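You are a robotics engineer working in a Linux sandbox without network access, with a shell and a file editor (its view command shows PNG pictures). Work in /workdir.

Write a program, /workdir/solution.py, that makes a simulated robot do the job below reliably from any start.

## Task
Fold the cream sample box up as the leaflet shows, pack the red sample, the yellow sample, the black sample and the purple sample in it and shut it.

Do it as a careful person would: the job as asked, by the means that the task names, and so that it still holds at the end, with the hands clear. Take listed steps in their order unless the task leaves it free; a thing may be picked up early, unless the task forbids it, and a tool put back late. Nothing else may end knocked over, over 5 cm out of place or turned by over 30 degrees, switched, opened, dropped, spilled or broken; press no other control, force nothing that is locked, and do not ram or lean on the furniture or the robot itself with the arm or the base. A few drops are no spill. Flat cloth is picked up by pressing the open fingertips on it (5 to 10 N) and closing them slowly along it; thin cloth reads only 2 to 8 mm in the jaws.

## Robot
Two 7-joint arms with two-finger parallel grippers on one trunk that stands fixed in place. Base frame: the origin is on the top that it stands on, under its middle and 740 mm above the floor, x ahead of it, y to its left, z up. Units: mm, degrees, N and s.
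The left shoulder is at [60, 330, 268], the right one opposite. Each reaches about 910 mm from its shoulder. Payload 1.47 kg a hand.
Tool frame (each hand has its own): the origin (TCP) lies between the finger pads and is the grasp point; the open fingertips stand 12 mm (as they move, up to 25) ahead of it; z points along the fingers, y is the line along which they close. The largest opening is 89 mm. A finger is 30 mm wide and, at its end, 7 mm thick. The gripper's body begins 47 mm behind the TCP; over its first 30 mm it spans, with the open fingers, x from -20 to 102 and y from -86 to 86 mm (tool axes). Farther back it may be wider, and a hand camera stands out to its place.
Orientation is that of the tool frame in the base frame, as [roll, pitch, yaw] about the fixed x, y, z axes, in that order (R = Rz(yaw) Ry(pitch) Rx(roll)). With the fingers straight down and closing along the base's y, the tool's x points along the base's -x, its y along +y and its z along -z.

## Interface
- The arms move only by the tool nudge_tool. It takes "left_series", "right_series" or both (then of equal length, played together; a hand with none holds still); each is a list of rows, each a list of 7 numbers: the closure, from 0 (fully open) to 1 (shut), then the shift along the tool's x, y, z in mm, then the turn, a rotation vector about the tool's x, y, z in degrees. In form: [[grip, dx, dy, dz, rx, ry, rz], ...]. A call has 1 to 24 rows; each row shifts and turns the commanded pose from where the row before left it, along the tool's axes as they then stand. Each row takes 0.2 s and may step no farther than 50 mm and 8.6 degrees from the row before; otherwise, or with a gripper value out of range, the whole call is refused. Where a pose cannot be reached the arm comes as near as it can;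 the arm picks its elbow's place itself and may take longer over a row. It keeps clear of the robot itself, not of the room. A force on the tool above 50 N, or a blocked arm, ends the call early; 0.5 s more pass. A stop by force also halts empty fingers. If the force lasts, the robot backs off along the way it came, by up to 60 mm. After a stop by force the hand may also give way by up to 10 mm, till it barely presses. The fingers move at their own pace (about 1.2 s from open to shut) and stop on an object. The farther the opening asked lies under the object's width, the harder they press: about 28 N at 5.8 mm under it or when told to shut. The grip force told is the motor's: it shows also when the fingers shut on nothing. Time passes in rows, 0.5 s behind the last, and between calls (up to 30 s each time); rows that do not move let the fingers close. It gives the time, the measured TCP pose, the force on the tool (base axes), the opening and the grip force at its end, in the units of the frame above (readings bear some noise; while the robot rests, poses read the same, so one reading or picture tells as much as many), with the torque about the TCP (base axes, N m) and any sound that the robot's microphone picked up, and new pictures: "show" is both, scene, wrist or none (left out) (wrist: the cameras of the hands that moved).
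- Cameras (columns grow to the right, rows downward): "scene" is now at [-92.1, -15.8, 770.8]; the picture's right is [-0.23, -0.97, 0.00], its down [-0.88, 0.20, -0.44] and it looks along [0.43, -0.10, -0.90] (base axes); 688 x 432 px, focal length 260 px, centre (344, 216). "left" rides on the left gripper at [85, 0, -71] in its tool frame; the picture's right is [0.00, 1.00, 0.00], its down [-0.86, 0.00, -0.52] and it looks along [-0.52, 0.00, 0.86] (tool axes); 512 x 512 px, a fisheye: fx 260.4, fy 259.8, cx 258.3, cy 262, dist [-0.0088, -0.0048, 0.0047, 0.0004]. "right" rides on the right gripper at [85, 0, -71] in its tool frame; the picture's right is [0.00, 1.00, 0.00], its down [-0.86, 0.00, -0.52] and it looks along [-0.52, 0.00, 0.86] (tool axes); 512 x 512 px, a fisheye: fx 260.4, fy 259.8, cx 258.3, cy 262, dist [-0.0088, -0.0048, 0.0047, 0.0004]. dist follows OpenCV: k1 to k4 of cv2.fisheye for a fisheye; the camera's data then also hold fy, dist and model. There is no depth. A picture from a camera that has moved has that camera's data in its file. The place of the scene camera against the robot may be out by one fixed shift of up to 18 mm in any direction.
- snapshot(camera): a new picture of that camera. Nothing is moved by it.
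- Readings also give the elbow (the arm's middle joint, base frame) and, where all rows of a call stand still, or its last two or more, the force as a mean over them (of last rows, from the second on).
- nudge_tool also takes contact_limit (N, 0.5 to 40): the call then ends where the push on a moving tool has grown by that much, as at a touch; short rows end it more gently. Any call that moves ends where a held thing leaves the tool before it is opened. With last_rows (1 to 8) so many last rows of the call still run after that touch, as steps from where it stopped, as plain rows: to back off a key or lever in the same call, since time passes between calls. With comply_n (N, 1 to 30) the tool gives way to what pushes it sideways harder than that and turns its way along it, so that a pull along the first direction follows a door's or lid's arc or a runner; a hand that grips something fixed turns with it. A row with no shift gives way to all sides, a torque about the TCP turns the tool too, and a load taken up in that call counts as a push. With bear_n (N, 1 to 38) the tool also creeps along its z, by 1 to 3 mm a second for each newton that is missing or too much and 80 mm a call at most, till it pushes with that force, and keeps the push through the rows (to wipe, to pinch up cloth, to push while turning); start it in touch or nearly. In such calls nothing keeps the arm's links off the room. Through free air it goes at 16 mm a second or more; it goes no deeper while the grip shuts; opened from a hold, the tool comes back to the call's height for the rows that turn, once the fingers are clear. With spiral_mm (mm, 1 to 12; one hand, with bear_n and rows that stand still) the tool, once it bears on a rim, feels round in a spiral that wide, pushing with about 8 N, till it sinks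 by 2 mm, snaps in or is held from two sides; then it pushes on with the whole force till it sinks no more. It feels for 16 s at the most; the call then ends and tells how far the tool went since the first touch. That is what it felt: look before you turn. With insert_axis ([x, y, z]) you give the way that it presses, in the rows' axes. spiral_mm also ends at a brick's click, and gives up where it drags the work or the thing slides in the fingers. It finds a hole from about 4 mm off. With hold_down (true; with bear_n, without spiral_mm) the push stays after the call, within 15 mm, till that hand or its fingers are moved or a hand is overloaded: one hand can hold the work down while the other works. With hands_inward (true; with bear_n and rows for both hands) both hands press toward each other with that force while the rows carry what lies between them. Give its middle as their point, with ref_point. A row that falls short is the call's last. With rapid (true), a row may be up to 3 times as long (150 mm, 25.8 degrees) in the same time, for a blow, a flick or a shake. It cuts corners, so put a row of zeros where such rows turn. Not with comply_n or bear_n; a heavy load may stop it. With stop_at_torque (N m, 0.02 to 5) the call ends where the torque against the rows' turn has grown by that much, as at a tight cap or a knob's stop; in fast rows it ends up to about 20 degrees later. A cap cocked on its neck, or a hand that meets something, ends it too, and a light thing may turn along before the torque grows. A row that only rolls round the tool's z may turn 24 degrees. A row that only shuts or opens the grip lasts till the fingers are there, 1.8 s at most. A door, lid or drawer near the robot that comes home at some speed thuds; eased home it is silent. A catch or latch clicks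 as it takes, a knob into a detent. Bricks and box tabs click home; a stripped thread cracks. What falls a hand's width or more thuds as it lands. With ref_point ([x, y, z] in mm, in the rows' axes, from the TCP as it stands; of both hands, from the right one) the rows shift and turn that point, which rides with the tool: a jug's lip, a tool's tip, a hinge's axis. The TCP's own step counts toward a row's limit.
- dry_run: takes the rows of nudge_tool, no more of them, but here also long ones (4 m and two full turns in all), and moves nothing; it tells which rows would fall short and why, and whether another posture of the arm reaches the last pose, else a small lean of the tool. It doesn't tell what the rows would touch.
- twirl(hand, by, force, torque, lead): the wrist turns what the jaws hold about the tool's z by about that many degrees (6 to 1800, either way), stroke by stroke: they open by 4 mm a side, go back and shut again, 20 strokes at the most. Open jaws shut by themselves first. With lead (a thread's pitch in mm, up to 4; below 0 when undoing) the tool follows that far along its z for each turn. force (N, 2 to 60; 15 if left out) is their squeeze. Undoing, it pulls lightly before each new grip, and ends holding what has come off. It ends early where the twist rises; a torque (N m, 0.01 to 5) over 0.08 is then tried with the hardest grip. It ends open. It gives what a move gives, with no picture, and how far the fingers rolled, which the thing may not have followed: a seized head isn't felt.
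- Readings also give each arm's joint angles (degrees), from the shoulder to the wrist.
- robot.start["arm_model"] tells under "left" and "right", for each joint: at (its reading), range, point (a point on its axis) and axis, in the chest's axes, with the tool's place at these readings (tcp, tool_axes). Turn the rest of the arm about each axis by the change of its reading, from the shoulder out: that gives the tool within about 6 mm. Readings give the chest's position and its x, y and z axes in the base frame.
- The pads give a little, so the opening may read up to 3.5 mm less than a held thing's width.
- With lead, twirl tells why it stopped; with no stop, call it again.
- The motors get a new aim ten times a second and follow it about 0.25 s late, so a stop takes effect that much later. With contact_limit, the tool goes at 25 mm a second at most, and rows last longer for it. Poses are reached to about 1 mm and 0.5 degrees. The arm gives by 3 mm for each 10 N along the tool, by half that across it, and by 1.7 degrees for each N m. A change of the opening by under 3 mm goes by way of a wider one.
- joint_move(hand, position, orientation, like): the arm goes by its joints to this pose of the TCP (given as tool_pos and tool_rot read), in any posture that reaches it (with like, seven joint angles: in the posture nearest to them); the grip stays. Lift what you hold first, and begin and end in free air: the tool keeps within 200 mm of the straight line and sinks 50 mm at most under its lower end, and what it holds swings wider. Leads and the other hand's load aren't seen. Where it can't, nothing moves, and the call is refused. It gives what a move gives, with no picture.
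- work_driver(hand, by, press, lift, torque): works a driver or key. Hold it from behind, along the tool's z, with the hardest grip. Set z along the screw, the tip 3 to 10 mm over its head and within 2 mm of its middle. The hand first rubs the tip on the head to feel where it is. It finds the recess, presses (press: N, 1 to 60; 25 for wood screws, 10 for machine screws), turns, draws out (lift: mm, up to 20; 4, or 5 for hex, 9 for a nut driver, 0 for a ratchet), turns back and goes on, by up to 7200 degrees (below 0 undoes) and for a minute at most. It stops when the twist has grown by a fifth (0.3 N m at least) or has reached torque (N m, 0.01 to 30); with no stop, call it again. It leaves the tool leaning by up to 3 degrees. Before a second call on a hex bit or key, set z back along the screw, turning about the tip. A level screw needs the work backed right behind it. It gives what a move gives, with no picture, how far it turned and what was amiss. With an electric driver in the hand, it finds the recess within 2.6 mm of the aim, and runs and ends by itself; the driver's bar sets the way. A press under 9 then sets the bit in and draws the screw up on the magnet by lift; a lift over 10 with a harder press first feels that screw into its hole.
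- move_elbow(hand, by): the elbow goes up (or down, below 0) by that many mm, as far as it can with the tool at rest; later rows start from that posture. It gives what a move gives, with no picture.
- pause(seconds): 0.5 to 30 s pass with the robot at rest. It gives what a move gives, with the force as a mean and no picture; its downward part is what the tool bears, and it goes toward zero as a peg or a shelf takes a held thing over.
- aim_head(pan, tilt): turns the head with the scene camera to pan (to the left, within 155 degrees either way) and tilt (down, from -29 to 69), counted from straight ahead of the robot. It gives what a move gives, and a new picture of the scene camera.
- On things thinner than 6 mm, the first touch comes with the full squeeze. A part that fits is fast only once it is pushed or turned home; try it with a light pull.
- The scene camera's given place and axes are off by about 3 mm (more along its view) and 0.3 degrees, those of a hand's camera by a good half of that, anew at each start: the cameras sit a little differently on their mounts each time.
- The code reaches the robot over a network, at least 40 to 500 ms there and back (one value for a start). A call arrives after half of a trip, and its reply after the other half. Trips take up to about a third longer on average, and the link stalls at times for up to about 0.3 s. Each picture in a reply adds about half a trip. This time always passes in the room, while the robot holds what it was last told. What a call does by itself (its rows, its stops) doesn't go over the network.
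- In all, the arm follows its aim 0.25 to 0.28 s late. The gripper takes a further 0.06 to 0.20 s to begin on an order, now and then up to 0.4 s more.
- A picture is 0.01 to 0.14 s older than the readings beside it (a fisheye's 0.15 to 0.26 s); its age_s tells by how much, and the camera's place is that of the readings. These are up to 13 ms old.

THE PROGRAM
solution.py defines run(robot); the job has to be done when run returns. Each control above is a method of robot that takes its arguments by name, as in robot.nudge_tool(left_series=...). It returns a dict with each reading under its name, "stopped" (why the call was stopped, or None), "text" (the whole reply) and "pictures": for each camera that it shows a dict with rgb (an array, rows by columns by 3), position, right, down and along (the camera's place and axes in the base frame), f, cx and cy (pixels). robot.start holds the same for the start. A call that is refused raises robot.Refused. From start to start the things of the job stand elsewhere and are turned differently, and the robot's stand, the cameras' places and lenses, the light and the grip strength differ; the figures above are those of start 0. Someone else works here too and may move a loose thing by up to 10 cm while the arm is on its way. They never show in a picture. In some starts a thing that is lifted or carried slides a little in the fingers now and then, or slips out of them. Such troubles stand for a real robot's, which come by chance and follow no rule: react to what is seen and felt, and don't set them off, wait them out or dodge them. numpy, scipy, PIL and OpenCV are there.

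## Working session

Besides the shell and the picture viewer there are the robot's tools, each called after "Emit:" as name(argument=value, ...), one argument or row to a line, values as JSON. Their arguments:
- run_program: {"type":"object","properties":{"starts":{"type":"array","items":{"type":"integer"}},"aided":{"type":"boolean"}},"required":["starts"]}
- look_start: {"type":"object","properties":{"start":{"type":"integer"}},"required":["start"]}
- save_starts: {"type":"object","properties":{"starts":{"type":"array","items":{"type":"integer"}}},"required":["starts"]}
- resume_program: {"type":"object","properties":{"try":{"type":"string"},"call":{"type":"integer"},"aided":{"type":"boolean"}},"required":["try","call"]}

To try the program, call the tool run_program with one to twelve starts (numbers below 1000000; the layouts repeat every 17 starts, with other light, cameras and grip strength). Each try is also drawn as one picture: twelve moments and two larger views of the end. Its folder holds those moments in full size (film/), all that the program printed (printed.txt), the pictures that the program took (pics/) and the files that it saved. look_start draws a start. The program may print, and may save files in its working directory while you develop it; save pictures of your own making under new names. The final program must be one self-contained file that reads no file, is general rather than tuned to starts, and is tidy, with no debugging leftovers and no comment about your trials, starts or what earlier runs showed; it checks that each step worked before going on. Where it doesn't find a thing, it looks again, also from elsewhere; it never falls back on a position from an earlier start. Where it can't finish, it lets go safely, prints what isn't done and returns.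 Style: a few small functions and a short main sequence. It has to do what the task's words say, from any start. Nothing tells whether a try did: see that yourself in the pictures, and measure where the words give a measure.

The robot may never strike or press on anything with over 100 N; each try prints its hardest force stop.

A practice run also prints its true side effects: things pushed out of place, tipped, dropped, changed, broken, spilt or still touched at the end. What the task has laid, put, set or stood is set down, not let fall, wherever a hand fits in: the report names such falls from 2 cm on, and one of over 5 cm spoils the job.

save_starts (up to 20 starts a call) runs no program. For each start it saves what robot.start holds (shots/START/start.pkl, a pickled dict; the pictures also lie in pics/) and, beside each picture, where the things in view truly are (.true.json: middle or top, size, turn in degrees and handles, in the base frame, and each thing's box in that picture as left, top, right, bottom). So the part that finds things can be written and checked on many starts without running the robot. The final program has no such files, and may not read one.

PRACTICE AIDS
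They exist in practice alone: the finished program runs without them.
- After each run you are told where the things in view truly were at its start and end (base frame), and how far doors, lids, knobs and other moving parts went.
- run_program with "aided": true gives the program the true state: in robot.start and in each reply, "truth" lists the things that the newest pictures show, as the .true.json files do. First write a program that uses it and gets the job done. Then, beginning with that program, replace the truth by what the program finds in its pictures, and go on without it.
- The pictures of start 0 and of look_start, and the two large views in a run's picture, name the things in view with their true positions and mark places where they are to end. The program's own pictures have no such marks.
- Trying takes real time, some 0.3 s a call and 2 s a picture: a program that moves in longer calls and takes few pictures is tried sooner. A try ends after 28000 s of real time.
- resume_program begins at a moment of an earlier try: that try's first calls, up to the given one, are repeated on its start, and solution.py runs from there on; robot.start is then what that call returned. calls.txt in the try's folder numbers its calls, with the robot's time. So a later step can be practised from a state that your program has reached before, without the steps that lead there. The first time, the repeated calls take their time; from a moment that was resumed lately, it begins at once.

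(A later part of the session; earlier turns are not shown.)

```bash
cd /workdir; cat src/f_planning.py src/g_job.py; cat dev/t1.py dev/debug.py dev/mk
```

```text
# ---------------------------------------------------------------- finding room to work

PITCH = np.array([15.0, 15.0, 10.0])    # of the places that are tried for the box: x, y, yaw


def apart(a, b):
    return np.linalg.norm(a[..., :2] - b, axis=-1)


def hand_room(hand, spot, frames, ground=None):
    """How many mm a hand has to spare at a spot, for each of the box's frames, and its arm seen from above."""
    tools = frames @ spot.tool
    wrist, roll = hand.posture(tools)
    reach, tip = np.linalg.norm(wrist, axis=1), tools[:, :3, 3] + 24 * tools[:, :3, 2]
    camera, other = (tools @ [80, 0, -70, 1])[:, :2], hand.shoulder * [1, -1]
    arm = hand.shoulder + wrist[:, None] * np.array([[0.55], [0.7], [0.85], [1]])
    rooms = [reach - 255, 650 - reach, 3 * (155 - abs(roll)),
             apart(tip, 0) - 115, apart(camera, 0) - 85, apart(arm, 0).min(1) - 110,
             apart(arm[:, 3], other) - 180, apart(camera, other) - 150, apart(arm[:, 3], other + HOME) - 160]
    if ground:
        rooms.append(3 * (heading(wrist) * -hand.side + 25))
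        if tip[0, 2] < 35:
            rooms.append(at_points(ground.clear, tip) - 25)
        if tip[0, 2] < 8:
            rooms.append(at_points(ground.inside, tip) - 25)
    return np.min(rooms, axis=0), arm


def options(job, step, frames):
    """Each way to do a step with each choice of hands, and the room that it has."""
    for way in step.ways:
        for holder, worker in (job.hands, job.hands[::-1]):
            if way.hand in (None, worker):
                held = [hand_room(holder, spot, frames, job.ground) for spot in way.holder]
                worked = [hand_room(worker, spot, frames, job.ground) for spot in way.worker]
                between = [apart(a[:, None], b[:, :, None]).min((1, 2)) - 120 for _, a in held for _, b in worked]
                first = {hand: spots[0] for hand, spots in ((holder, way.holder), (worker, way.worker)) if spots}
                yield np.min([room for room, _ in held + worked] + between, axis=0), way, first


def box_room(job, frames):
    """How far the box keeps from other things, from the robot's feet and from falling off the table."""
    def laid(points):
        return frames[:, None, :2, 3] + np.einsum('nij,pj->npi', frames[:, :2, :2], points[:, :2])

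    rim = job.rim()
    rooms = [at_points(job.ground.clear, laid(rim[rim[:, 2] < 35])).min(1) - 10,
             at_points(job.ground.inside, laid(np.array([[0, 0], [0, 70]]))).min(1) - 45]
    if rim[:, 2].max() > 15:
        standing = laid(rim[rim[:, 2] > 15][::2])
        rooms += [apart(standing, (x, y)).min(1) - radius for x, y, radius in FEET]
    return np.min(rooms, axis=0)


def worth(job, stages, frames):
    """The room for the next step at each place, and a score that also counts the steps that could follow there."""
    steps = [step for stage in stages for step in stage][:len(stages[0]) + 3]
    rooms = np.array([np.max([room for room, *_ in options(job, step, frames)], axis=0) for step in steps])
    rooms[:len(stages[0])] = -np.sort(-rooms[:len(stages[0])], axis=0)
    return rooms[0], 4 * np.minimum(rooms[0], 20) + np.clip(np.minimum.accumulate(rooms)[1:], -10, 20).sum(0) / 2


def efforts(costs, start, turning):
    """The least cost of going from the start to each cell of the grid."""
    lengths = np.linalg.norm(np.indices((3, 3, 3 if turning else 1)).T - [1, 1, int(turning)], axis=3).T
    effort = np.full(costs.shape, np.inf)
    effort[start] = 0
    for _ in range(45):
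        nearest = ndimage.grey_erosion(effort, structure=-lengths, mode='wrap')
        effort = np.minimum(effort, nearest + costs)
    return effort, lengths


def route(effort, lengths, cell):
    """The cells from the start to this one, as steps of the grid."""
    steps = []
    while effort[tuple(cell)] > 0:
        around = np.array(list(np.ndindex(lengths.shape))) - np.array(lengths.shape) // 2
        around = around[lengths.ravel() > 0]
        totals = effort[tuple(((cell + around) % effort.shape).T)] + np.linalg.norm(around, axis=1)
        steps.append(around[np.argmin(totals)])
        cell = (cell + steps[-1]) % effort.shape
    return -np.cumsum(np.reshape(steps[::-1], (-1, 3)), axis=0)


def sliding_grips(job, hand):
    """The spots at which a hand can take the box along: on a standing side, or else pressing on the flat card."""
    cameras = [-Y] if job.folds.get('back wall') else [Y, -Y]
    sides = [finger((87 * s, 0, 22), camera=camera, gap=30)
             for s in (1, -1) for camera in cameras if job.folds.get(('side', s), 0) > 70]
    outward = unit([*job.place[:2] - hand.shoulder, 0]) @ job.frame[:3, :3]
    return sides or [spot for y in (0, 110) for spot in holds((0, y), outward, 0.25)]


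def better_place(job, stages):
    """The best place for the steps ahead that one hand can slide the box to: its room, the hand, its grip, the way."""
    turning = any(job.folds.get(('side', s), 0) > 70 for s in SIDES)
    start = np.append(np.clip(np.round((job.place[:2] - [30, -330]) / PITCH[:2]), 1, [30, 43]).astype(int), 0)
    shape = (32, 45, 36 if turning else 1)
    places = job.place + PITCH * (np.array(list(np.ndindex(shape))) - start)
    frames, here = placed(places), np.ravel_multi_index(start, shape)
    clear = box_room(job, frames)
    usable = np.flatnonzero(clear >= min(clear[here], 0) - 4)
    rooms, scores = np.full((2, len(places)), -np.inf)
    rooms[usable], scores[usable] = worth(job, stages, frames[usable])
    best = (-np.inf, -np.inf, None, None, [])
    for hand in job.hands:
        for grip in sliding_grips(job, hand):
            if hand_room(hand, grip, frames[[here]], job.ground)[0] < -20:
                continue
            costs, room = np.full(len(places), np.inf), hand_room(hand, grip, frames[usable], job.ground)[0]
            costs[usable] = np.where(room < -20, np.inf, np.maximum(8 - np.minimum(room, clear[usable]), 0) / 4)
            costs = costs.reshape(shape)
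            costs[[0, -1]] = costs[:, [0, -1]] = np.inf
            effort, lengths = efforts(costs, tuple(start), turning)
            totals = scores + 2 * np.minimum(clear, 5) - 0.4 * effort.ravel()
            k = np.argmax(totals)
            if totals[k] > best[0]:
                way = route(effort, lengths, np.array(np.unravel_index(k, shape)))
                best = totals[k], rooms[k], hand, grip, job.place + PITCH * way
    return best[1:]


def drag(hand, spots):
    """Takes a flat thing along by pressing on it. Each pull begins slowly, or the fingers dig in."""
    with suppress(Trouble):
        for k in range(0, len(spots), 3):
            steps = hand.here().spread(spots[k:k + 3], 1)
            hand.go(hand.here(), hand.here(), *steps[:7], *steps[11:-1:5], steps[-1], bear_n=8, contact_limit=25)


def slide_box(job, hand, grip, path):
    """Takes the box along a path of places. Flat card lags behind the fingers, so it goes a short way at a time."""
    if not job.hover({hand: grip}):
        return
    flat = grip.grip == 1
    path = ndimage.uniform_filter1d(np.vstack([job.place, path, path[-1]]), 3, axis=0, mode='nearest')[1:10 if flat else None]
    spots = [job.local(grip.within(frame)) for frame in placed(path + 0.2 * flat * (path - job.place))]
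    hand.go(grip.shifted(30 * Z))
    hand.go(grip, step=8)
    if flat:
        drag(hand, spots)
    elif hand.open_to(0, holding=True) > 0.5:
        hand.go(*(Spot(spot.shifted(1.5 * Z).tool, 1.0) for spot in spots), step=15)
    else:
        raise Trouble('the side is not between the fingers')
    job.place = path[np.argmin([np.linalg.norm(hand.here().row_to(spot)[1:]) for spot in spots])]
    job.let_go()
    job.look(hand)


# ---------------------------------------------------------------- the job

class Job(Arms):
    """What is known of the box, the samples and the table, and how it is found out."""

    def __init__(self, robot):
        super().__init__(robot)
        self.folds, self.samples, self.done, self.offsets, self.tints, self.ground = {}, {}, set(), {}, {}, None
        self.to_do = ['finding the box and the samples', 'folding', 'packing', 'shutting']

    def rim(self):
        """Points along the box's edges, as it is now folded."""
        frames = panel_frames(np.zeros(3), self.folds)
        return np.vstack([carry(frames[name], np.vstack([panel[3], RIMS[name][0][3::7]]))
                          for name, panel in PANELS.items() if name != 'base'])

    def unpacked(self):
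        return [colour for colour in SLOTS if f'{colour} sample' not in self.done]

    def ceiling(self):
        return max(self.rim()[:, 2].max() + 85, 135)

    def view(self, name):
        cam = self.robot.snapshot(camera=name)['pictures'][name]
        return View(name, corrected(cam, self.offsets.get(name, np.zeros(6))), self.tints.get(name))

    def tour(self, middle):
        """Pictures of the table around a point from both hands, and of what lies beside the arms."""
        for hand in self.hands:
            towards = heading(middle - hand.shoulder)
            spots = [finger((*middle, self.ceiling() + up), camera=(*cs(towards + roll), 0), gap=87)
                     for roll, up in ((115 * hand.side, 75), (0, 15), (-115 * hand.side, 75))]
            spots.append(finger((430, 380 * hand.side, 310), (-0.2, 0.35 * hand.side, -1), (*cs(-30 * hand.side), 0), 87))
            for spot in spots:
                hand.jump(self.local(spot))
                yield self.view(hand.name)
            hand.jump(hand.home())

    def survey(self):
        """Finds the box, the samples and the free table, and trims the cameras on the flat blank."""
        for hand in self.hands:
            hand.face_front()
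        self.jump({})
        scene = self.view('scene')
        self.place = search_box([scene], self.place, self.folds, 300, range(0, 360, 6))
        views = [scene, *self.tour(np.clip(self.place[:2], [260, -90], [400, 90]))]
        self.place = search_box(views, self.place, self.folds, 300, range(0, 360, 6))
        fit = fit_box(views, self.place, self.folds, mounts=[] if self.offsets else list(MOUNT_DOUBT))
        if not is_box(views, fit):
            raise Lost('the box is not to be seen')
        self.place = fit.place
        if fit.offsets:
            self.offsets = fit.offsets
            self.tints = {name: np.median([v.table_tint for v in views if v.name == name], axis=0) for name in fit.offsets}
            views = [View(v.name, corrected(v.cam, fit.offsets[v.name]), self.tints[v.name]) for v in views]
        self.ground = Ground(views[1:], outlines(self.place, self.folds))
        for colour in self.unpacked():
            self.samples[colour] = sight_sample(views, colour)
            if self.samples[colour] is None:
                raise Lost(f'the {colour} sample is not to be seen')

    def locate(self, views):
        """Finds the box anew in these pictures, and tells how far it has moved. A single one needs good grounds."""
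        near = fit_box(views, self.place, self.folds, reaches=(3, 3, 2, 2))
        far = fit_box(views, search_box(views, self.place, self.folds, 120, range(-32, 33, 4)), self.folds)
        fit = far if far.support > near.support * (1.05 if len(views) > 1 else 1.6) else near
        if not is_box(views, fit):
            raise Lost('the box is not to be seen')
        moved, self.place = np.linalg.norm((fit.place - self.place) * [1, 1, 2]), fit.place
        return moved

    def look(self, *hands):
        return self.locate([self.view(hand.name) for hand in hands])

    def find_sample(self, hand, colour):
        """Finds a sample anew, and tells how far it has moved."""
        before = self.samples[colour]
        foot = sight_sample([self.view(hand.name)], colour, before)
        if foot is None:
            raise Lost(f'the {colour} sample is not where it was')
        self.samples[colour] = foot
        return np.linalg.norm((foot - before)[:2])

    def measure(self, hands, outcomes):
        """Looks which of these outcomes the creases show; of near equals, it is the first."""
        def fit(outcome):
            folds = self.folds | outcome
            place = search_box(views, self.place, folds, 24, range(-9, 10, 3))
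            return sum(view.matches(place, folds, 3).max() for view in views) + 200 * (outcome is outcomes[0])

        views = [self.view(hand.name) for hand in hands]
        seen = max(outcomes, key=fit)
        self.folds |= seen
        self.locate(views)
        return seen

    def hover(self, spots):
        """Brings hands above their spots, and tells whether the box is still there."""
        self.jump({hand: spot.at_height(self.ceiling()) for hand, spot in spots.items()})
        return self.look(*spots) < 20

    def let_go(self):
        """Sets down a sample that is held, frees the fingers and takes the hands up."""
        for hand in self.hands:
            gap = hand.reading('finger_gap')
            if hand.holding and gap > 30:
                hand.touch(hand.here().at_height(20))
            if hand.holding or 0.5 < gap < 20:
                hand.open_to(gap + 22)
        low = [hand for hand in self.hands if hand.tool()[2, 3] < self.ceiling() - 5]
        self.move({hand: [hand.here().at_height(self.ceiling())] for hand in low}, step=25)


def remaining(job):
    """The stages that are not yet done."""
    stages = [*folding_stages(), *([packing(job, colour)] for colour in job.unpacked()), [shutting()]]
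    stages = [[step for step in stage if step.title not in job.done] for stage in stages]
    return [stage for stage in stages if stage]


def make_room(job, stages):
    """Slides the box till the hands have room for a step of the next stage; gives that step, its way and first spots."""
    for slides_left in range(5, -1, -1):
        room, way, first, step = max(((*option, step) for step in stages[0] for option in options(job, step, job.frame[None])),
                                     key=lambda choice: choice[0][0])
        if room[0] >= 0 or not slides_left:
            break
        better, hand, grip, path = better_place(job, stages)
        if better < room[0] + 5 or not len(path):
            break
        slide_box(job, hand, grip, path)
    if room[0] < -45:
        raise Trouble(f'the hands have no room for the {step.title}')
    return step, way, first


def attempt(job, stages):
    """One try at the next step."""
    step, way, first = make_room(job, stages)
    if not job.hover(first):
        return
    outcomes = step.outcomes[1:]
    try:
        way.act(job, *first)
        outcomes = step.outcomes
    finally:
        job.let_go()
        seen = outcomes and job.measure(first, outcomes)
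    if seen and seen is not step.outcomes[0]:
        raise Trouble(f'the {step.title} has not stayed folded')
    job.done.add(step.title)


def work(job):
    """Goes through the steps; one that goes wrong is tried again, after a new survey if something is lost."""
    tries, lost = Counter(), True
    while tries[len(job.to_do)] < 7:
        tries[len(job.to_do)] += 1
        try:
            if lost:
                job.survey()
            lost, stages = False, remaining(job)
            job.to_do = [step.title for stage in stages for step in stage]
            if not stages:
                return
            attempt(job, stages)
        except (Trouble, job.robot.Refused) as trouble:
            print('Setback:', trouble)
            lost |= isinstance(trouble, Lost)
            with suppress(Trouble):
                job.let_go()


def run(robot):
    job = Job(robot)
    work(job)
    with suppress(Trouble, robot.Refused):
        job.jump({})
    print(f'Not done: {", ".join(job.to_do)}.' if job.to_do else 'The box is folded, packed and shut.')
STOP=lambda job:job.robot.time>1300 or sum('Setback' in b for b in BRIEF)>=5

# ---- DEV ONLY
import pickle, time, json, base64
np.set_printoptions(suppress=True, linewidth=170, precision=1)
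SHORT = {'left side':('side',-1),'right side':('side',1),'left front ear':('front ear',-1),'right front ear':('front ear',1),
 'left back ear':('back ear',-1),'right back ear':('back ear',1),'left lid wing':('wing',-1),'right lid wing':('wing',1),'lid flap':'flap',
 'lid':'lid','back wall':'back wall','front wall':'front wall','wall top':'wall top','inner wall':'inner wall'}
def abbr(n): return ''.join(w[0] for w in n.split()) if isinstance(n,str) else ('L' if n[1]<0 else 'R')+abbr(n[0])
def true_state(tr):
    t={x['name']:x for x in tr or []};folds={};a=[];w=[]
    for k,n in SHORT.items():
        for name,x in t.items():
            if name.startswith('cream sample box') and (name[17:]==k or (k in('wall top','inner wall') and name.endswith(k))): folds[n]=x['now']
    if 'cream sample box' not in t: return None,folds
    b=t['cream sample box'];yaw=b['yaw'];a=[(0,0)];w=[b['centre'][:2]]
    for k,v in {'left side':(-86.5,0),'right side':(86.5,0),'front wall':(0,-66.5),'back wall':(0,66.5)}.items():
        if 'cream sample box '+k in t: a.append(v);w.append(t['cream sample box '+k]['pivot'][:2])
    a=np.array(a,float);w=np.array(w,float)
    if len(a)>3:
        A=a-a.mean(0);W=w-w.mean(0);y2=np.degrees(np.arctan2((A[:,0]*W[:,1]-A[:,1]*W[:,0]).sum(),(A*W).sum()));yaw+=np.clip(wrap(y2-yaw),-0.5,0.5)
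    return np.array([*(w.mean(0)-turn(Z,yaw)[:2,:2]@a.mean(0)),yaw]),folds
def fstr(f): return ' '.join(f'{abbr(k)}={v:.0f}' for k,v in sorted(f.items(),key=lambda kv:abbr(kv[0])) if abs(v)>1.5)
LOG=open('log.txt','w')
def log(*a): print(*a,file=LOG,flush=True)
class Logged:
    def __init__(s,robot,n=0):
        s._r=robot;s.start=robot.start;s.Refused=robot.Refused;s.n=n;s.truth=None;s.t0=time.time();s.time=0;s.job=None
    def __getattr__(s,name):
        def call(**kw):
            short={k[0] if k.endswith('series') else k:(len(v) if k.endswith('series') else np.round(v).tolist() if isinstance(v,list) else v) for k,v in kw.items()}
            try: r=getattr(s._r,name)(**kw)
            except s.Refused as e:
                log(f'#{s.n} {name} {short} REFUSED {e}');raise
            s.n+=1;s.time=r.get('time',s.time)
            if r.get('truth'): s.truth=r['truth']
            log(f'#{s.n} {name} {short} t={s.time} {r.get("stopped") or ""}')
            if name not in('snapshot','dry_run'):
                B=np.linalg.inv(s.job.frame) if s.job else np.eye(4)
                for h in('left','right'):
                    if h+'_tool_pos' in r and (h+'_series' in kw or kw.get('hand')==h or np.linalg.norm(r[h+'_force'])>2.5):
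                        R=Rotation.from_euler('xyz',r[h+'_tool_rot'],degrees=True).as_matrix()
                        A=s.job.hands[h=='right'].aim.tool if s.job else np.eye(4);tip=r[h+'_tool_pos']+24.4*R[:,2]
                        log(f"    {h[0]} tip{carry(B,tip)} e{B[:3,:3]@(tip-carry(A,24.4*Z))} F{B[:3,:3]@r[h+'_force']} g{r[h+'_finger_gap']}/{r[h+'_finger_force']} q{np.round(r[h+'_joint angles']).astype(int)}")
                for l in r['text'].split('\n'):
                    if any(k in l for k in('heard','out of reach','leant')): log('    | '+l[:300])
                if r.get('truth'):
                    p,f=true_state(r['truth']);log('      T',p,fstr(f))
            return r
        return call

class Enough(Exception): pass
STATE=None;STOP=lambda job:False;KEEP=True;BRIEF=[];RB=None
def note(*a):
    t=' '.join(str(x) for x in a);log('=====',t);BRIEF.append(t)
def _hook():
    global attempt,make_room,slide_box,run,print
    init,locate,survey,find,view,att,mr,sb,run0=Job.__init__,Job.locate,Job.survey,Job.find_sample,Job.view,attempt,make_room,slide_box,run
    keys=('place','folds','samples','done','offsets','tints','to_do')
    def init2(s,robot):
        if STATE: robot.start.setdefault('arm_model',STATE['arm_model'])
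        init(s,robot);robot.job=s;s.skip=bool(STATE);s.views=[]
        if STATE:
            for k in keys:setattr(s,k,STATE[k])
            s.ground=Ground.__new__(Ground);s.ground.inside,s.ground.clear=(g.astype(float) for g in STATE['ground'])
            for h,(t,g) in zip(s.hands,STATE['aims']):h.aim=Spot(t,g)
    def err(s):
        p,f=true_state(s.robot.truth)
        if p is None:return None
        e=carry(np.linalg.inv(placed(p)),[*s.place[:2],0]);e[2]=wrap(s.place[2]-p[2]);return e
    def view2(s,name):
        v=view(s,name);s.views.append(dict(name=name,pic=v.cam,tint=v.table_tint,truth=s.robot.truth,place=s.place.copy(),folds=dict(s.folds),n=s.robot.n))
        if KEEP:
            d=dict(s.views[-1]);d['pic']={k:x for k,x in v.cam.items() if k!='rgb'};d['png']=cv2.imencode('.png',v.cam['rgb'])[1]
            with open('views.pkl','ab') as f:pickle.dump(d,f)
        s.views=s.views[-3:];return v
    def locate2(s,views):
        m=locate(s,views);e=err(s);log('   LOOK',[v.name[0] for v in views],'moved',round(m,1),'err',e,'|',fstr(s.folds))
        if e is not None and np.linalg.norm(e)>4:note('ERR',e)
        return m
    def survey2(s):
        if s.skip:s.skip=False;return
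        survey(s);note('survey',s.place.round(),'err',err(s));log(s.samples,s.offsets)
    def find2(s,hand,colour):
        m=find(s,hand,colour);t=[x for x in s.robot.truth or[] if x['name']==colour+' sample']
        log('   SAMPLE',colour,round(m,1),s.samples[colour],t and (t[0]['centre'],t[0]['tilt']));return m
    def att2(job,stages):
        pickle.dump({**{k:getattr(job,k) for k in keys},'n':job.robot.n,'arm_model':job.robot.start['arm_model'],'aims':[tuple(h.aim) for h in job.hands],
            'ground':[np.clip(np.round(g),-120,120).astype(np.int8) for g in(job.ground.inside,job.ground.clear)]},open(f'state{job.robot.n}.pkl','wb'))
        if STOP(job):raise Enough
        job.cur=None;n=job.robot.n
        try:att(job,stages)
        finally:
            f=true_state(job.robot.truth)[1];c=job.cur
            if c:note(f'#{n} {c[0]}',*(f'{abbr(k)}={job.folds.get(k,0):.0f}/{f.get(k,-1):.0f}' for k in(c[1].outcomes or[[]])[0]))
    def mr2(job,stages):
        step,way,first=mr(job,stages);room=max(r[0] for r,_,_ in options(job,step,job.frame[None]))
        job.cur=(f"{list(first)[-1].name[0]}{room:.0f} {'' if step.outcomes else step.title}",step);log('===== BEGIN',step.title,job.cur[0],job.place);return step,way,first
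    def sb2(job,hand,grip,path):
        log('===== SLIDE',hand.name,grip.tool[:3,3],grip.tool[:3,0],path[-1]);sb(job,hand,grip,path);note('slide',hand.name[0],path[-1].round().astype(int),(job.place-path[-1]).round().astype(int))
    pr=print
    def print2(*a,**k):
        if k:return pr(*a,**k)
        note(*(str(x)[:110] for x in a))
    def run2(robot):
        global STATE
        if not robot.start['time']:STATE=None
        elif STATE and 'states' in STATE:STATE=min(STATE['states'],key=lambda s:np.abs(s['aims'][0][0][:3,3]-robot.start['left_tool_pos']).sum()+np.abs(s['aims'][1][0][:3,3]-robot.start['right_tool_pos']).sum())
        robot=Logged(robot,STATE['n'] if STATE else 0)
        try:run0(robot)
        except Enough:pass
        except Exception:
            import traceback;note(traceback.format_exc()[-600:])
        note(f't={robot.time} real={time.time()-robot.t0:.0f}',fstr(true_state(robot.truth)[1]));open('brief.txt','w').write('\n'.join(BRIEF)+'\n');pr(BRIEF[-1])
    Job.__init__,Job.locate,Job.survey,Job.find_sample,Job.view,attempt,make_room,slide_box,run,print=init2,locate2,survey2,find2,view2,att2,mr2,sb2,run2,print2
_hook()
_call=Logged.__getattr__
def _capped(s,name):
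    if s.time>1700 or s.n>1300:raise Enough
    return _call(s,name)
Logged.__getattr__=_capped
#!/bin/sh
# mk [state.pkl ...]
cd /workdir; cat src/*.py dev/debug.py dev/t1.py > solution.py
[ -n "$1" ] && python3 -c "
import sys,base64,zlib,pickle;print('import zlib;STATE=pickle.loads(zlib.decompress(base64.b64decode(%r)))'%base64.b64encode(zlib.compress(pickle.dumps({'states':[pickle.load(open(f,'rb')) for f in sys.argv[1:]]}),9)))" "$@" >> solution.py
python3 -m py_compile solution.py; wc -c solution.py; date
```

```bash
cd /workdir; cat src/b_vision.py; cat dev/br dev/lg; dev/br 086_start2* 086_start3* 086_start17 2>&1 | cut -c1-900 | head -60
```

```text
# ---------------------------------------------------------------- seeing

CARD_TINT = np.array([0.215, -0.05])    # log(R/G), log(B/G) of the card less those of the table
MOUNT_DOUBT = {'scene': [10, 10, 10, 0.3, 0.3, 0.3], 'left': [2, 2, 3, 0.2, 0.2, 0.2], 'right': [2, 2, 3, 0.2, 0.2, 0.2]}
FEET = [(0, 0, 60), (-80, 0, 60), (60, 330, 65), (60, -330, 65)]    # the camera post and the arms: x, y, radius
CELL, MAP_CORNER, MAP_SHAPE = 3.0, np.array([-250.0, -750.0]), (500, 350)
MAP_POINTS = np.pad(MAP_CORNER + CELL * np.indices(MAP_SHAPE)[::-1].reshape(2, -1).T, ((0, 0), (0, 1)))
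Fit = namedtuple('Fit', 'place folds offsets support')


def sample(image, pixels):
    pixels = pixels.astype(np.float32)
    return cv2.remap(image, pixels[..., 0], pixels[..., 1], cv2.INTER_LINEAR)


def table_tint(tint, usable):
    """The table's tint in a picture: the common green that has the card's tint beside it."""
    counts, edges, _ = np.histogram2d(*tint[usable].T, bins=np.arange(-0.6, 0.4, 0.01))
    counts = cv2.GaussianBlur(counts, (0, 0), 1)
    beside = np.roll(counts, tuple(-np.round(CARD_TINT / 0.01).astype(int)), (0, 1))
    return edges[list(np.unravel_index(np.argmax(counts * (beside + 1)), counts.shape))] + 0.005


class View:
    """One picture, sorted into card, table and the rest."""

    def __init__(self, name, cam, table=None):
        self.name, self.cam, self.eye = name, cam, np.asarray(cam['position'], float)
        rgb = cam['rgb'].astype(np.float32)
        logs = np.log(cv2.GaussianBlur(rgb, (0, 0), 0.9) + 1)
        light = logs[..., 1]
        tint, usable = logs[..., [0, 2]] - logs[..., [1]], (light > 2.6) & (rgb.max(2) < 253)
        self.table_tint = table_tint(tint, usable) if table is None else table
        self.tint = tint - self.table_tint.astype(np.float32)
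        self.grey = cv2.GaussianBlur(rgb[..., 0] - 0.7 * float(np.exp(self.table_tint[0])) * rgb[..., 1], (0, 0), 0.7)
        table = usable & (np.linalg.norm(self.tint, axis=2) < 0.06)
        self.light = light - (np.median(light[table]) if table.any() else 4.4)
        card = usable & (np.linalg.norm((self.tint - CARD_TINT + [0, 0.025]) / [0.065, 0.085], axis=2) < 1) & (self.light > -0.7)
        self.card, self.table = card.astype(np.float32), table.astype(np.float32)
        self.map_pixels = project(cam, MAP_POINTS).reshape(*MAP_SHAPE, 2)
        self.evidence = sample(self.card - self.table, self.map_pixels)

    def stencil(self, shapes, corner, size):
        """The shapes as this picture would show them on the table: 1 within, -1 close around."""
        within = np.zeros((size, size), np.uint8)
        for shape in shapes:
            cells = (shadow(self.eye, shape) - corner) / CELL
            cv2.fillConvexPoly(within, np.round(16 * np.clip(cells, -999, 999)).astype(np.int32), 1, shift=4)
        return 2 * within.astype(np.float32) - cv2.dilate(within, np.ones((13, 13), np.uint8))

    def matches(self, place, folds, reach):
        """How well the box fits when shifted from the place by each number of cells within reach."""
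        half, pad = 120, 120 + reach
        col, row = np.round((place[:2] - MAP_CORNER) / CELL).astype(int)
        stencil = self.stencil(outlines(place, folds), MAP_CORNER + CELL * np.array([col - half, row - half]), 2 * half + 1)
        window = cv2.getRectSubPix(self.evidence, (2 * pad + 1,) * 2, (float(col), float(row)))
        return cv2.matchTemplate(window, stencil, cv2.TM_CCORR)

    def rim(self, frames):
        """Per panel, the rim marks of its near face that have no card behind or before them."""
        shapes = [shadow(self.eye, carry(frames[name], p[3])).astype(np.float32) for name, p in PANELS.items()]
        found = {}
        for name, (points, tangents) in RIMS.items():
            m = frames[name]
            facing = unit(self.eye - carry(m, points.mean(0))) @ m[:3, 2]
            if abs(facing) < 0.2:
                continue
            points = points + 1.5 * np.sign(facing) * Z
            beyond = shadow(self.eye, carry(m, points + np.cross(tangents, Z) * 5 / abs(facing)))
            free = np.ones(len(points), bool)
            for shape in shapes:
                to, edge = beyond[:, None] - shape, np.roll(shape, -1, 0) - shape
                side = edge[:, 0] * to[..., 1] - edge[:, 1] * to[..., 0]
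                free &= (side.min(1) < 0) & (side.max(1) > 0)
            found[name] = points[free], tangents[free]
        return found

    def edges(self, pixels, normals, reach):
        """How far along each normal the card ends, or nan where no such edge shows."""
        steps = np.arange(-reach - 6, reach + 6.1, 0.5)
        lines = pixels[:, None] + normals[:, None] * steps[:, None]
        grey, card, light = (sample(image, lines) for image in (self.grey, self.card, self.light))
        at = lambda a, k: a[:, 12 + k:len(steps) - 12 + k]
        drop = (at(grey, -2) - at(grey, 2)) / (at(grey, -6) + 5)
        gate = (at(card, -6) > 0.5) & (at(card, 10) < 0.5) & (at(light, 10) > -0.75) & (drop > 0.1)
        best = np.argmax(drop * gate * np.exp(-(at(steps[None], 0) / (1.5 * reach)) ** 2), 1)
        rows, k = np.arange(len(best)), np.clip(best, 1, drop.shape[1] - 2)
        a, b, c = drop[rows, k - 1], drop[rows, k], drop[rows, k + 1]
        fine = np.clip((a - c) / np.minimum(2 * (a - 2 * b + c), -1e-6), -1, 1)
        return np.where(gate[rows, best], steps[12 + k] + 0.5 * fine, np.nan)


def search_box(views, place, folds, reach, turns):
    """The best fit and rough place of the box within reach (mm) and these turns; of near equals, the expected one."""
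    cells = int(reach / CELL)
    best = (1.1 * sum(view.matches(place, folds, 0)[0, 0] for view in views), tuple(place))
    for by in turns:
        trial = place + by * Z
        scores = sum(view.matches(trial, folds, cells) for view in views)
        row, col = np.unravel_index(np.argmax(scores), scores.shape)
        best = max(best, (scores.max(), tuple(trial + CELL * np.array([col - cells, row - cells, 0]))))
    return np.array(best[1])


def edge_misses(view, states, reach):
    """How far (px) the seen edges lie from those of the first state, and how far the other states move these."""
    rim = view.rim(states[0][0])

    def pixels(frames, offsets, ahead=0, out=0):
        marks = [carry(frames[name], p + ahead * t + out * np.cross(t, Z)) for name, (p, t) in rim.items()]
        return project(corrected(view.cam, offsets.get(view.name, np.zeros(6))), np.vstack(marks))

    here = pixels(*states[0])
    normals = (pixels(*states[0], ahead=1) - here)[:, ::-1] * [1, -1]
    normals *= np.sign(((pixels(*states[0], out=1) - here) * normals).sum(1))[:, None]
    normals /= np.linalg.norm(normals, axis=1)[:, None] + 1e-9
    rows = np.column_stack([view.edges(here, normals, reach)]
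                           + [((pixels(*state) - here) * normals).sum(1) for state in states[1:]])
    return rows[np.isfinite(rows[:, 0])]


def fit_box(views, place, folds, reaches=(10, 6, 3, 2, 2), mounts=()):
    """Refines the place, the bent creases and the named cameras' offsets on the card's edges.

    The edges are sought within fewer and fewer pixels. Support counts the marks that end on an edge."""
    guess = np.concatenate([place, list(folds.values()), np.zeros(6 * len(mounts))])
    creases = [4 if name not in FRONT else 1 if folds['front wall'] > 80 else 12 for name in folds]
    doubt = np.concatenate([reaches[0] ** 1.5 * np.array([1, 1, 0.4]), creases, *(MOUNT_DOUBT[name] for name in mounts)])

    def parts(s):
        return s[:3], dict(zip(folds, s[3:])), dict(zip(mounts, s[3 + len(folds):].reshape(-1, 6)))

    state = guess
    for reach in reaches:
        trials = [parts(state + step) for step in np.vstack([0 * state, 0.1 * np.eye(len(state))])]
        states = [(panel_frames(p, f), offsets) for p, f, offsets in trials]
        rows = np.vstack([edge_misses(view, states, reach) for view in views])
        misses, slopes, step = rows[:, 0], 10 * rows[:, 1:], 0 * state
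        for _ in range(5):
            trust = 1 / (1 + ((misses - slopes @ step) / max(1.2, reach / 3)) ** 2)
            weighted = 0.3 * trust * slopes.T
            step = np.linalg.solve(weighted @ slopes + np.diag(doubt ** -2.0), weighted @ misses + (guess - state) / doubt ** 2)
        state = state + step
    return Fit(*parts(state), trust.sum())


def is_box(views, fit):
    """Whether a fit has edges to rest on, and more table than card close around it."""
    shapes = outlines(fit.place, fit.folds)
    around = [view.evidence[view.stencil(shapes, MAP_CORNER, MAP_SHAPE[0])[:, :MAP_SHAPE[1]] < 0] for view in views]
    return fit.support > 20 and (np.hstack(around) > 0.5).sum() < 0.65 * (np.hstack(around) < -0.5).sum()


class Ground:
    """The table top as the hand cameras saw it: where it ends, and where other things stand on it."""

    def __init__(self, views, shapes):
        table = sum(cv2.morphologyEx(view.evidence, cv2.MORPH_CLOSE, np.ones((5, 5))) < -0.5 for view in views) > 0
        own = np.zeros(MAP_SHAPE, np.uint8)
        for shape in shapes:
            cv2.fillConvexPoly(own, np.round((shape[:, :2] - MAP_CORNER) / CELL).astype(np.int32), 1)
        own = ndimage.binary_dilation(own, iterations=5)
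        for x, y, radius in FEET:
            for middle in ([x, y, 0], [x - 80, 1.15 * y, 0]):    # a foot, and the table that it hides
                own |= np.linalg.norm(MAP_POINTS - middle, axis=1).reshape(MAP_SHAPE) < radius + 35
        free = ndimage.binary_propagation(own, mask=own | table)
        seen = cv2.findNonZero(np.uint8(ndimage.binary_opening(free & table, iterations=5)))
        top = cv2.fillConvexPoly(np.zeros(MAP_SHAPE, np.uint8), cv2.convexHull(seen), 1) > 0
        things = ndimage.binary_opening(top & ~free, iterations=4)
        self.inside = CELL * (ndimage.distance_transform_edt(top) - ndimage.distance_transform_edt(~top))
        self.clear = CELL * (ndimage.distance_transform_edt(~things) - ndimage.distance_transform_edt(things))


def at_points(plan, points):
    """The values of a map at the points."""
    cells = np.clip(np.round((points[..., :2] - MAP_CORNER) / CELL), 0, np.subtract(MAP_SHAPE[::-1], 1)).astype(int)
    return plan[cells[..., 1], cells[..., 0]]
#!/bin/sh
# br RUN... : briefs, one line each
for r in "$@"; do echo "== $r"; sed -e 's/Setback: /!/' -e 's/stopped in row/row/' -e 's/the force on the tool passed its limit at/F/' -e 's/ (the readings.*//' -e 's/ [LR][fb]e=-20[^ ]*//g' -e 's/  */ /g' -e 's/\[ /[/g' -e 's/fw=\([0-9]*\)\/\([-0-9]*\) wt=\([0-9]*\)\/\([-0-9]*\) iw=\([0-9]*\)\/\([-0-9]*\)/FW \1,\3,\5|\2,\4,\6/' /workdir/runs/$r/brief.txt | cut -c1-80 | uniq -c | sed 's/^ *1 //;s/^ *//' | tr '\n' ';'; echo; done
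#!/bin/sh
# lg RUN 'title' N : the Nth attempt of a step, short
awk -v N=$3 -v T="BEGIN $2" '/BEGIN|SLIDE/{on=0} index($0,T){n++; on=(n==N)} on' /workdir/runs/$1/log.txt | grep -v "snapshot" | sed -e 's/ q\[.*//' -e 's/nudge_tool //' -e "s/'position.*//" -e 's/  */ /g' -e 's/\[ /[/g' | python3 -c "
import sys,re
prev={};out=''
for l in sys.stdin:
    l=l.rstrip()
    if l.startswith(' T '):
        cur=dict(re.findall(r'(\w+)=(-?\d+)',l));m=re.search(r'\[.*\]',l);cur['']=m[0] if m else ''
        l=' T '+' '.join((k+'=' if k else '')+v for k,v in cur.items() if prev.get(k)!=v);prev|=cur
    out+=('\n' if l[:1] in '#=' else '')+l[:130]
print(out)"
== 086_start2*
survey [168. 163. 64.] err [0.6 0.1 -0. ];slide l [213 28 64] [-46 122 0];slide l [212 30 64] [-45 110 0];slide l [212 20 63] [-45 110 0];slide l [197 10 63] [-30 118 0];slide l [197 8 63] [-30 98 -1];!the hands have no room for the left side;slide l [197 16 62] [-30 69 -1];slide l [197 11 62] [-30 61 0];slide l [198 11 61] [-29 44 0];slide l [199 11 61] [-28 40 0];slide l [201 20 61] [-18 18 0];#57 l-2 Rs=88/88;slide l [259 23 91] [1 3 0];#119 r30 Ls=88/89;#157 l33 Rfe=90/89;#175 r12 Lfe=90/89;slide l [273 -5 180] [0 0 0];#193 l17 FW 47,5,27|51,2,57;!the front wall has not stayed folded;#239 l4 FW 47,5,27|51,3,68;!the front wall has not stayed folded;slide l [268 4 0] [0 2 0];#300 r12 FW 47,5,27|51,3,72;!the front wall has not stayed folded;slide l [265 28 -7] [2 -1 0];#374 r14 FW 47,5,27|51,3,72;!the front wall has not stayed folded;t=828.5 real=1259 Lbe=-25 Lfe=88 Ls=90 Rfe=88 Rs=88 f
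== 086_start3*
survey [196. 3. 85.] err [-0.7 -0.2 -0.3];slide l [331 -27 85] [-107 11 0];#21 l1 Rs=88/89;slide l [269 -46 105] [0 -1 0];#56 r27 Ls=88/89;#92 r71 Lfe=90/89;#111 l19 Rfe=90/89;slide l [298 -31 255] [-1 -1 0];#129 r23 FW 47,5,27|52,3,58;!the front wall has not stayed folded;#181 r41 FW 50,8,71|47,4,67;!the front wall has not stayed folded;#241 r22 FW 89,87,93|90,79,100;#272 l16 Lbe=90/93;#292 r11 Rbe=90/94;slide l [139 -173 327] [1 -1 0];#310 r26 Rw=90/92;#349 l20 Lw=90/93;#374 l9 f=58/61;slide l [289 -114 297] [1 0 0];#400 l22 bw=42/-1;#431 l92 red sample;#451 l56 yellow sample;#469 l114 black sample;#488 l12 purple sample;slide l [306 -70 236] [-1 -2 0];#506 r22 bw=88/88 l=93/95 f=86/84;The box is folded, packed and shut.;t=998.4 real=1586 Lbe=91 Rbe=91 Rs=90 Rw=92 bw=88 l=95;survey [231. 16. 109.] err [-0.2 -0.4 -0.2];#21 r11 Ls=88/89;slide l [305 1 99] [-1 0 0];#48 l24 Rs=88/89;#86 r5
== 086_start17
survey [184. -179. 199.] err [0.7 0.2 -0.4];slide r [334 -59 199] [-142 -121 0];slide l [342 -44 198] [-27 -47 -3];slide l [330 -46 195] [1 -2 0];#21 r14 Rs=88/89;slide l [255 -109 136] [0 1 0];#73 r20 Ls=88/87;#112 r34 Lfe=90/90;#130 l29 Rfe=90/89;slide l [299 -29 257] [-1 -1 0];#149 r23 FW 89,87,93|89,82,97;#208 l24 Lbe=90/92;#228 r20 Rbe=90/93;slide l [147 -181 326] [1 0 -1];#246 l23 Lw=90/92;#284 r17 Rw=90/91;#310 l9 f=58/58;slide l [296 -136 296] [-1 0 -1];#337 l23 bw=42/-1;#368 l86 red sample;ERR [-0.1 -4.7 -0. ];#387 l53 yellow sample;#405 l26 black sample;#423 l49 purple sample;slide l [357 -140 356] [-1 -1 0];#442 l25 bw=88/88 l=93/95 f=86/85;The box is folded, packed and shut.;t=795.8 real=1301 Lfe=90 Lw=89 Rbe=93 Rfe=90 Rs=91 f=85 fw=89 iw=97 l=95 wt=82;
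```

```bash
cd /workdir; ls runs | grep 086; dev/br $(ls runs | grep 086) 2>&1 | cut -c1-1300
```

```text
086_start17
086_start2
086_start20
086_start21
086_start22
086_start23
086_start24
086_start25
086_start27
086_start29
086_start30
086_start32
== 086_start17
survey [184. -179. 199.] err [0.7 0.2 -0.4];slide r [334 -59 199] [-142 -121 0];slide l [342 -44 198] [-27 -47 -3];slide l [330 -46 195] [1 -2 0];#21 r14 Rs=88/89;slide l [255 -109 136] [0 1 0];#73 r20 Ls=88/87;#112 r34 Lfe=90/90;#130 l29 Rfe=90/89;slide l [299 -29 257] [-1 -1 0];#149 r23 FW 89,87,93|89,82,97;#208 l24 Lbe=90/92;#228 r20 Rbe=90/93;slide l [147 -181 326] [1 0 -1];#246 l23 Lw=90/92;#284 r17 Rw=90/91;#310 l9 f=58/58;slide l [296 -136 296] [-1 0 -1];#337 l23 bw=42/-1;#368 l86 red sample;ERR [-0.1 -4.7 -0. ];#387 l53 yellow sample;#405 l26 black sample;#423 l49 purple sample;slide l [357 -140 356] [-1 -1 0];#442 l25 bw=88/88 l=93/95 f=86/85;The box is folded, packed and shut.;t=795.8 real=1301 Lfe=90 Lw=89 Rbe=93 Rfe=90 Rs=91 f=85 fw=89 iw=97 l=95 wt=82;
== 086_start2
survey [168. 163. 64.] err [0.6 0.1 -0. ];slide l [213 28 64] [-46 122 0];slide l [212 30 64] [-45 110 0];slide l [212 20 63] [-45 110 0];slide l [197 10 63] [-30 118 0];slide l [197 8 63] [-30 98 -1];!the hands have no room for the left side;slide l [197 16 62] [-30 69 -1];slide l [197 11 62] [-30 61 0];slide l [198 11 61] [-29 44 0];slide l [199 11 61] [-28 40 0];slide l [201 20 61] [-18 18 0];#57 l-2 Rs=88/88;slide l [259 23 91] [1 3 0];#119 r30 Ls=88/89;#157 l33 Rfe=90/89;#175 r12 Lfe=90/89;slide l [273 -5 180] [0 0 0];#193 l17 FW 47,5,27|51,2,57;!the front wall has not stayed folded;#239 l4 FW 47,5,27|51,3,68;!the front wall has not stayed folded;slide l [268 4 0] [0 2 0];#300 r12 FW 47,5,27|51,3,72;!the front wall has not stayed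 folded;slide l [265 28 -7] [2 -1 0];#374 r14 FW 47,5,27|51,3,72;!the front wall has not stayed folded;t=828.5 real=1259 Lbe=-25 Lfe=88 Ls=90 Rfe=88 Rs=88 fw=51 iw=72 wt=3;
== 086_start20
survey [314. -196. 89.] err [0. 0.5 0. ];#21 l0 Rs=88/88;slide l [329 -195 109] [-1 0 0];#49 r43 Ls=88/88;#89 r61 Lfe=90/89;#108 l21 Rfe=90/89;slide l [341 -87 259] [-1 -1 0];#128 r25 FW 89,87,93|90,79,100;#187 r53 Rbe=90/93;#207 l22 Lbe=90/93;slide l [192 -211 328] [0 -1 -1];#226 r20 Rw=90/93;#264 l18 Lw=90/93;#290 l9 f=58/59;5 !it found no way there; nothing moved;t=552.5 real=925 Rbe=92 Rfe=90 Rs=91 Rw=93 fw=90 iw=100 wt=78;
== 086_start21
survey [273. -27. 79.] err [-0.2 0.2 0. ];#21 l32 Rs=88/88;slide l [287 32 99] [0 1 0];#48 r40 Ls=88/88;#87 l23 Rfe=90/90;#105 r18 Lfe=90/90;#123 r20 FW 89,87,93|89,88,91;slide l [394 92 159] [1 0 0];#176 r42 Lbe=90/94;#213 l14 Rbe=90/94;#233 r9 f=58/59;#260 l9 Rw=90/92;slide l [300 119 228] [-2 3 -1];#286 l30 Lw=90/92;#325 r20 bw=42/-1;#345 r61 red sample;slide r [347 81 182] [-1 3 0];ERR [0.9 -5.1 -0.1];#365 l54 yellow sample;ERR [-0.6 -4.7 0.1];#395 l55 black sample;!the black sample is not where it was;survey [346. 83. 182.] err [-0.7 -0.3 0.3];#435 l60 black sample;ERR [-0.3 -4.1 -0.7];#453 l62 purple sample;#471 r22 bw=88/88 l=93/96 f=86/84;The box is folded, packed and shut.;t=951.0 real=1441 Lbe=91 Ls=91 Lw=92 f=84 fw=89 iw=92 l=96 wt=87;
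== 086_start22
survey [167. 124. 284.] err [0.6 -0.2 -0. ];slide l [407 34 284] [-232 85 0];slide l [400 14 284] [-208 93 1];slide l [402 18 285] [-197 78 0];slide l [400 21 285] [-186 68 0];slide l [409 29 286] [-70 20 4];#21 r43 Rs=88/86;#86 l8 Ls=88/89;#113 r32 Rfe=90/88;slide l [367 19 260] [1 -1 0];#132 l22 Lfe=90/89;#162 l28 FW 89,87,93|89,82,97;#210 l99 Lbe=90/93;#229 r99 Rbe=90/91;#249 l41 Lw=90/92;#277 r41 Rw=90/91;slide l [365 48 220] [-1 -1 1];#305 r9 f=58/58;#345 r17 bw=42/-1;#367 r139 red sample;#387 r132 yellow sample;#405 r64 black sample;slide r [377 49 191] [-3 -2 0];#424 l57 purple sample;#454 r24 bw=88/88 l=93/96 f=86/84;The box is folded, packed and shut.;t=748.9 real=1257 Lfe=90 Ls=92 Lw=92 f=84 fw=89 iw=98 wt=81;
== 086_start23
survey [293. -36. 120.] err [-0.3 0.5 0.4];slide l [248 9 120] [10 -10 2];#21 r7 Ls=88/88;slide l [321 12 102] [1 0 0];#59 l22 Rs=88/90;#97 r55 Lfe=90/89;#115 l28 Rfe=90/90;#134 r37 FW 89,87,93|89,80,99;#178 r11 Lbe=90/92;slide l [352 -92 13] [0 -2 0];#197 l20 Rbe=90/92;#227 l9 f=58/59;#253 l1 Rw=90/92;slide l [294 117 -127] [-2 1 -1];#279 l30 Lw=90/92;#319 r17 bw=42/-1;#339 r60 red sample;#358 r128 yellow sample;slide r [350 71 -176] [-1 1 0];#376 l63 black sample;#405 l54 purple sample;#424 r22 bw=88/87 l=93/96 f=86/84;The box is folded, packed and shut.;t=761.5 real=1256 Lfe=90 Ls=92 Lw=92 Rfe=90 f=84 fw=90 iw=100 l=96 wt=79;
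== 086_start24
survey [163. 130. 262.] err [0.3 -0.3 0.1];slide l [388 40 262] [-213 78 0];slide l [384 43 262] [-202 67 0];slide l [392 50 263] [-204 55 0];slide l [383 30 263] [-185 64 0];slide l [393 49 263] [-172 29 1];#21 r-22 Rs=88/89;slide l [370 48 253] [2 0 0];#83 l43 Ls=88/89;#121 r42 Rfe=90/89;#140 l21 Lfe=90/88;#159 l29 FW 89,87,93|89,82,97;#205 l92 Lbe=90/92;#225 r75 Rbe=90/91;#244 r41 Rw=90/93;#277 l41 Lw=90/91;slide l [365 -13 325] [-1 1 -1];#305 l9 f=0/0;!row 3 (left hand): the arm was blocked (forearm on something outside); the comm;#333 l9 f=58/60;#361 l12 bw=0/-1;!row 3 (left hand): F 73 N;#376 l14 bw=0/-1;!row 5 (left hand): the arm was blocked (forearm on something outside); the comm;#390 l14 bw=0/-1;!row 6 (left hand): the arm was blocked (forearm on something outside); the comm;#404 l14 bw=0/-1;!row 6 (left hand): the arm was blocked (forearm on something outside); the comm;t=599.3 real=1088 Lfe=90 Ls=92 Lw=91 Rbe=91 Rfe=90 Rs=91 f=60 fw=89 iw=97 wt=82;
== 086_start25
survey [171. -131. 140.] err [-0. -0.3 -0.2];slide l [276 -191 140] [-7 3 -2];#21 l12 Rs=88/88;slide l [312 -157 98] [-2 1 0];#58 r16 Ls=88/89;#96 r76 Lfe=90/89;slide l [324 -216 118] [0 0 0];#115 l29 Rfe=90/91;slide l [233 -49 48] [0 -1 0];#145 r9 FW 50,8,71|51,10,64;!the front wall has not stayed folded;#192 r8 FW 89,87,93|90,79,100;slide l [293 -81 137] [0 -1 0];#223 r20 Lbe=90/91;#256 r5 Rbe=90/94;slide l [306 -139 37] [0 2 0];#278 l21 Rw=0/0;!row 2 (right hand): F 52 N;#302 l24 Rw=0/0;!row 1 (right hand): F 58 N;#315 l24 Rw=0/0;!row 3 (right hand): F 53 N;#328 l24 Rw=0/0;!row 2 (right hand): F 53 N;t=529.3 real=895 Lbe=91 Ls=92 Rbe=94 Rs=92;
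== 086_start27
survey [272. -157. 95.] err [0.3 0.6 -0.3];slide r [362 -127 95] [-80 -31 0];slide l [357 -128 95] [-7 -4 1];#21 r43 Ls=88/89;#65 l16 Rs=88/89;#91 r87 Lfe=90/89;#109 l32 Rfe=90/89;slide l [346 -99 266] [2 -2 0];#127 r17 FW 50,8,71|51,2,59;!the front wall has not stayed folded;#177 r3 FW 89,87,93|89,83,96;#213 r89 Rbe=90/93;#233 l57 Lbe=90/92;slide l [211 -103 267] [1 0 -1];#251 r38 Rw=90/92;#289 l29 Lw=90/92;slide l [329 -72 197] [0 0 -1];#315 r9 f=58/60;slide l [329 -73 217] [2 -1 -1];#354 r31 bw=42/-1;ERR [-1.1 -4.1 0.1];#387 r65 red sample;#406 r99 yellow sample;#424 r79 black sample;#442 r78 purple sample;slide r [329 -103 236] [-1 1 0];#460 r23 bw=88/88 l=93/96 f=86/84;The box is folded, packed and shut.;t=787.9 real=1341 Lbe=90 Ls=90 Lw=92 Rbe=89 Rfe=90 Rs=90 Rw=90 bw=88 l=96 wt=82;
== 086_start29
survey [272. -72. 62.] err [-0.6 -0.1 0.1];slide l [272 -27 62] [1 -11 1];#21 l14 Rs=88/89;slide l [304 -10 83] [1 0 0];#57 r25 Ls=88/88;#94 r55 Lfe=90/90;#112 l49 Rfe=90/90;slide l [333 8 182] [0 0 0];#130 l31 FW 47,5,27|47,6,28;!row 2 (right hand): F 50 N;#173 l34 FW 89,87,93|89,84,95;#205 r70 Lbe=90/93;#224 r2 Rbe=90/92;#246 r9 f=58/58;slide l [181 -4 272] [-2 -2 0];#272 l23 Lw=90/94;#309 r20 Rw=90/92;slide l [252 -20 282] [-3 1 -1];#336 l23 bw=42/-1;#368 l91 red sample;#387 l106 yellow sample;#406 r20 black sample;#426 l118 purple sample;slide l [324 -24 361] [-1 0 0];#445 l26 bw=88/89 l=93/94 f=86/86;The box is folded, packed and shut.;t=781.8 real=1273 Lfe=90 Rbe=90 Rfe=90 Rs=90 Rw=92 f=86 fw=89 iw=95 wt=84;
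== 086_start30
survey [196. 3. 85.] err [-0.7 -0.2 -0.3];slide l [331 -27 85] [-107 11 0];#21 l1 Rs=88/89;slide l [269 -46 105] [0 -1 0];#56 r27 Ls=88/89;#92 r71 Lfe=90/89;#111 l19 Rfe=90/89;slide l [298 -31 255] [-1 -1 0];#129 r23 FW 47,5,27|52,3,58;!the front wall has not stayed folded;#181 r41 FW 50,8,71|47,4,67;!the front wall has not stayed folded;#241 r22 FW 89,87,93|90,79,100;#272 l16 Lbe=90/93;#292 r11 Rbe=90/94;slide l [139 -173 327] [1 -1 0];#310 r26 Rw=90/92;#349 l20 Lw=90/93;#374 l9 f=58/61;slide l [289 -114 297] [1 0 0];#400 l22 bw=42/-1;#431 l92 red sample;#451 l56 yellow sample;#469 l114 black sample;#488 l12 purple sample;slide l [306 -70 236] [-1 -2 0];#506 r22 bw=88/88 l=93/95 f=86/84;The box is folded, packed and shut.;t=998.4 real=1586 Lbe=91 Rbe=91 Rs=90 Rw=92 bw=88 l=95;
== 086_start32
survey [231. 16. 109.] err [-0.2 -0.4 -0.2];#21 r11 Ls=88/89;slide l [305 1 99] [-1 0 0];#48 l24 Rs=88/89;#86 r54 Lfe=90/89;#104 l52 Rfe=90/89;#122 r25 FW 0,0,0|0,1,1;!the edge slips off the fingers;#147 r25 FW 0,0,0|0,1,1;!the edge slips off the fingers;#171 r24 FW 0,0,0|0,1,1;!the edge slips off the fingers;#195 r23 FW 0,0,0|0,1,1;!the edge slips off the fingers;#219 r23 FW 89,87,93|89,86,92;slide l [284 -88 -21] [0 0 0];#270 l30 Lbe=90/92;#301 l26 Rbe=90/94;#323 r20 Rw=90/92;#348 l9 f=58/59;slide l [301 -28 -61] [1 0 -1];#375 l18 Lw=90/92;#415 l43 bw=42/-1;ERR [-1.6 -3.9 0. ];#436 l137 red sample;#455 l75 yellow sample;#473 l136 black sample;!the sample is not between the fingers;t=716.2 real=1188 Lw=89 Rbe=94 Rfe=90 Rs=91 Rw=91 f=58;
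```

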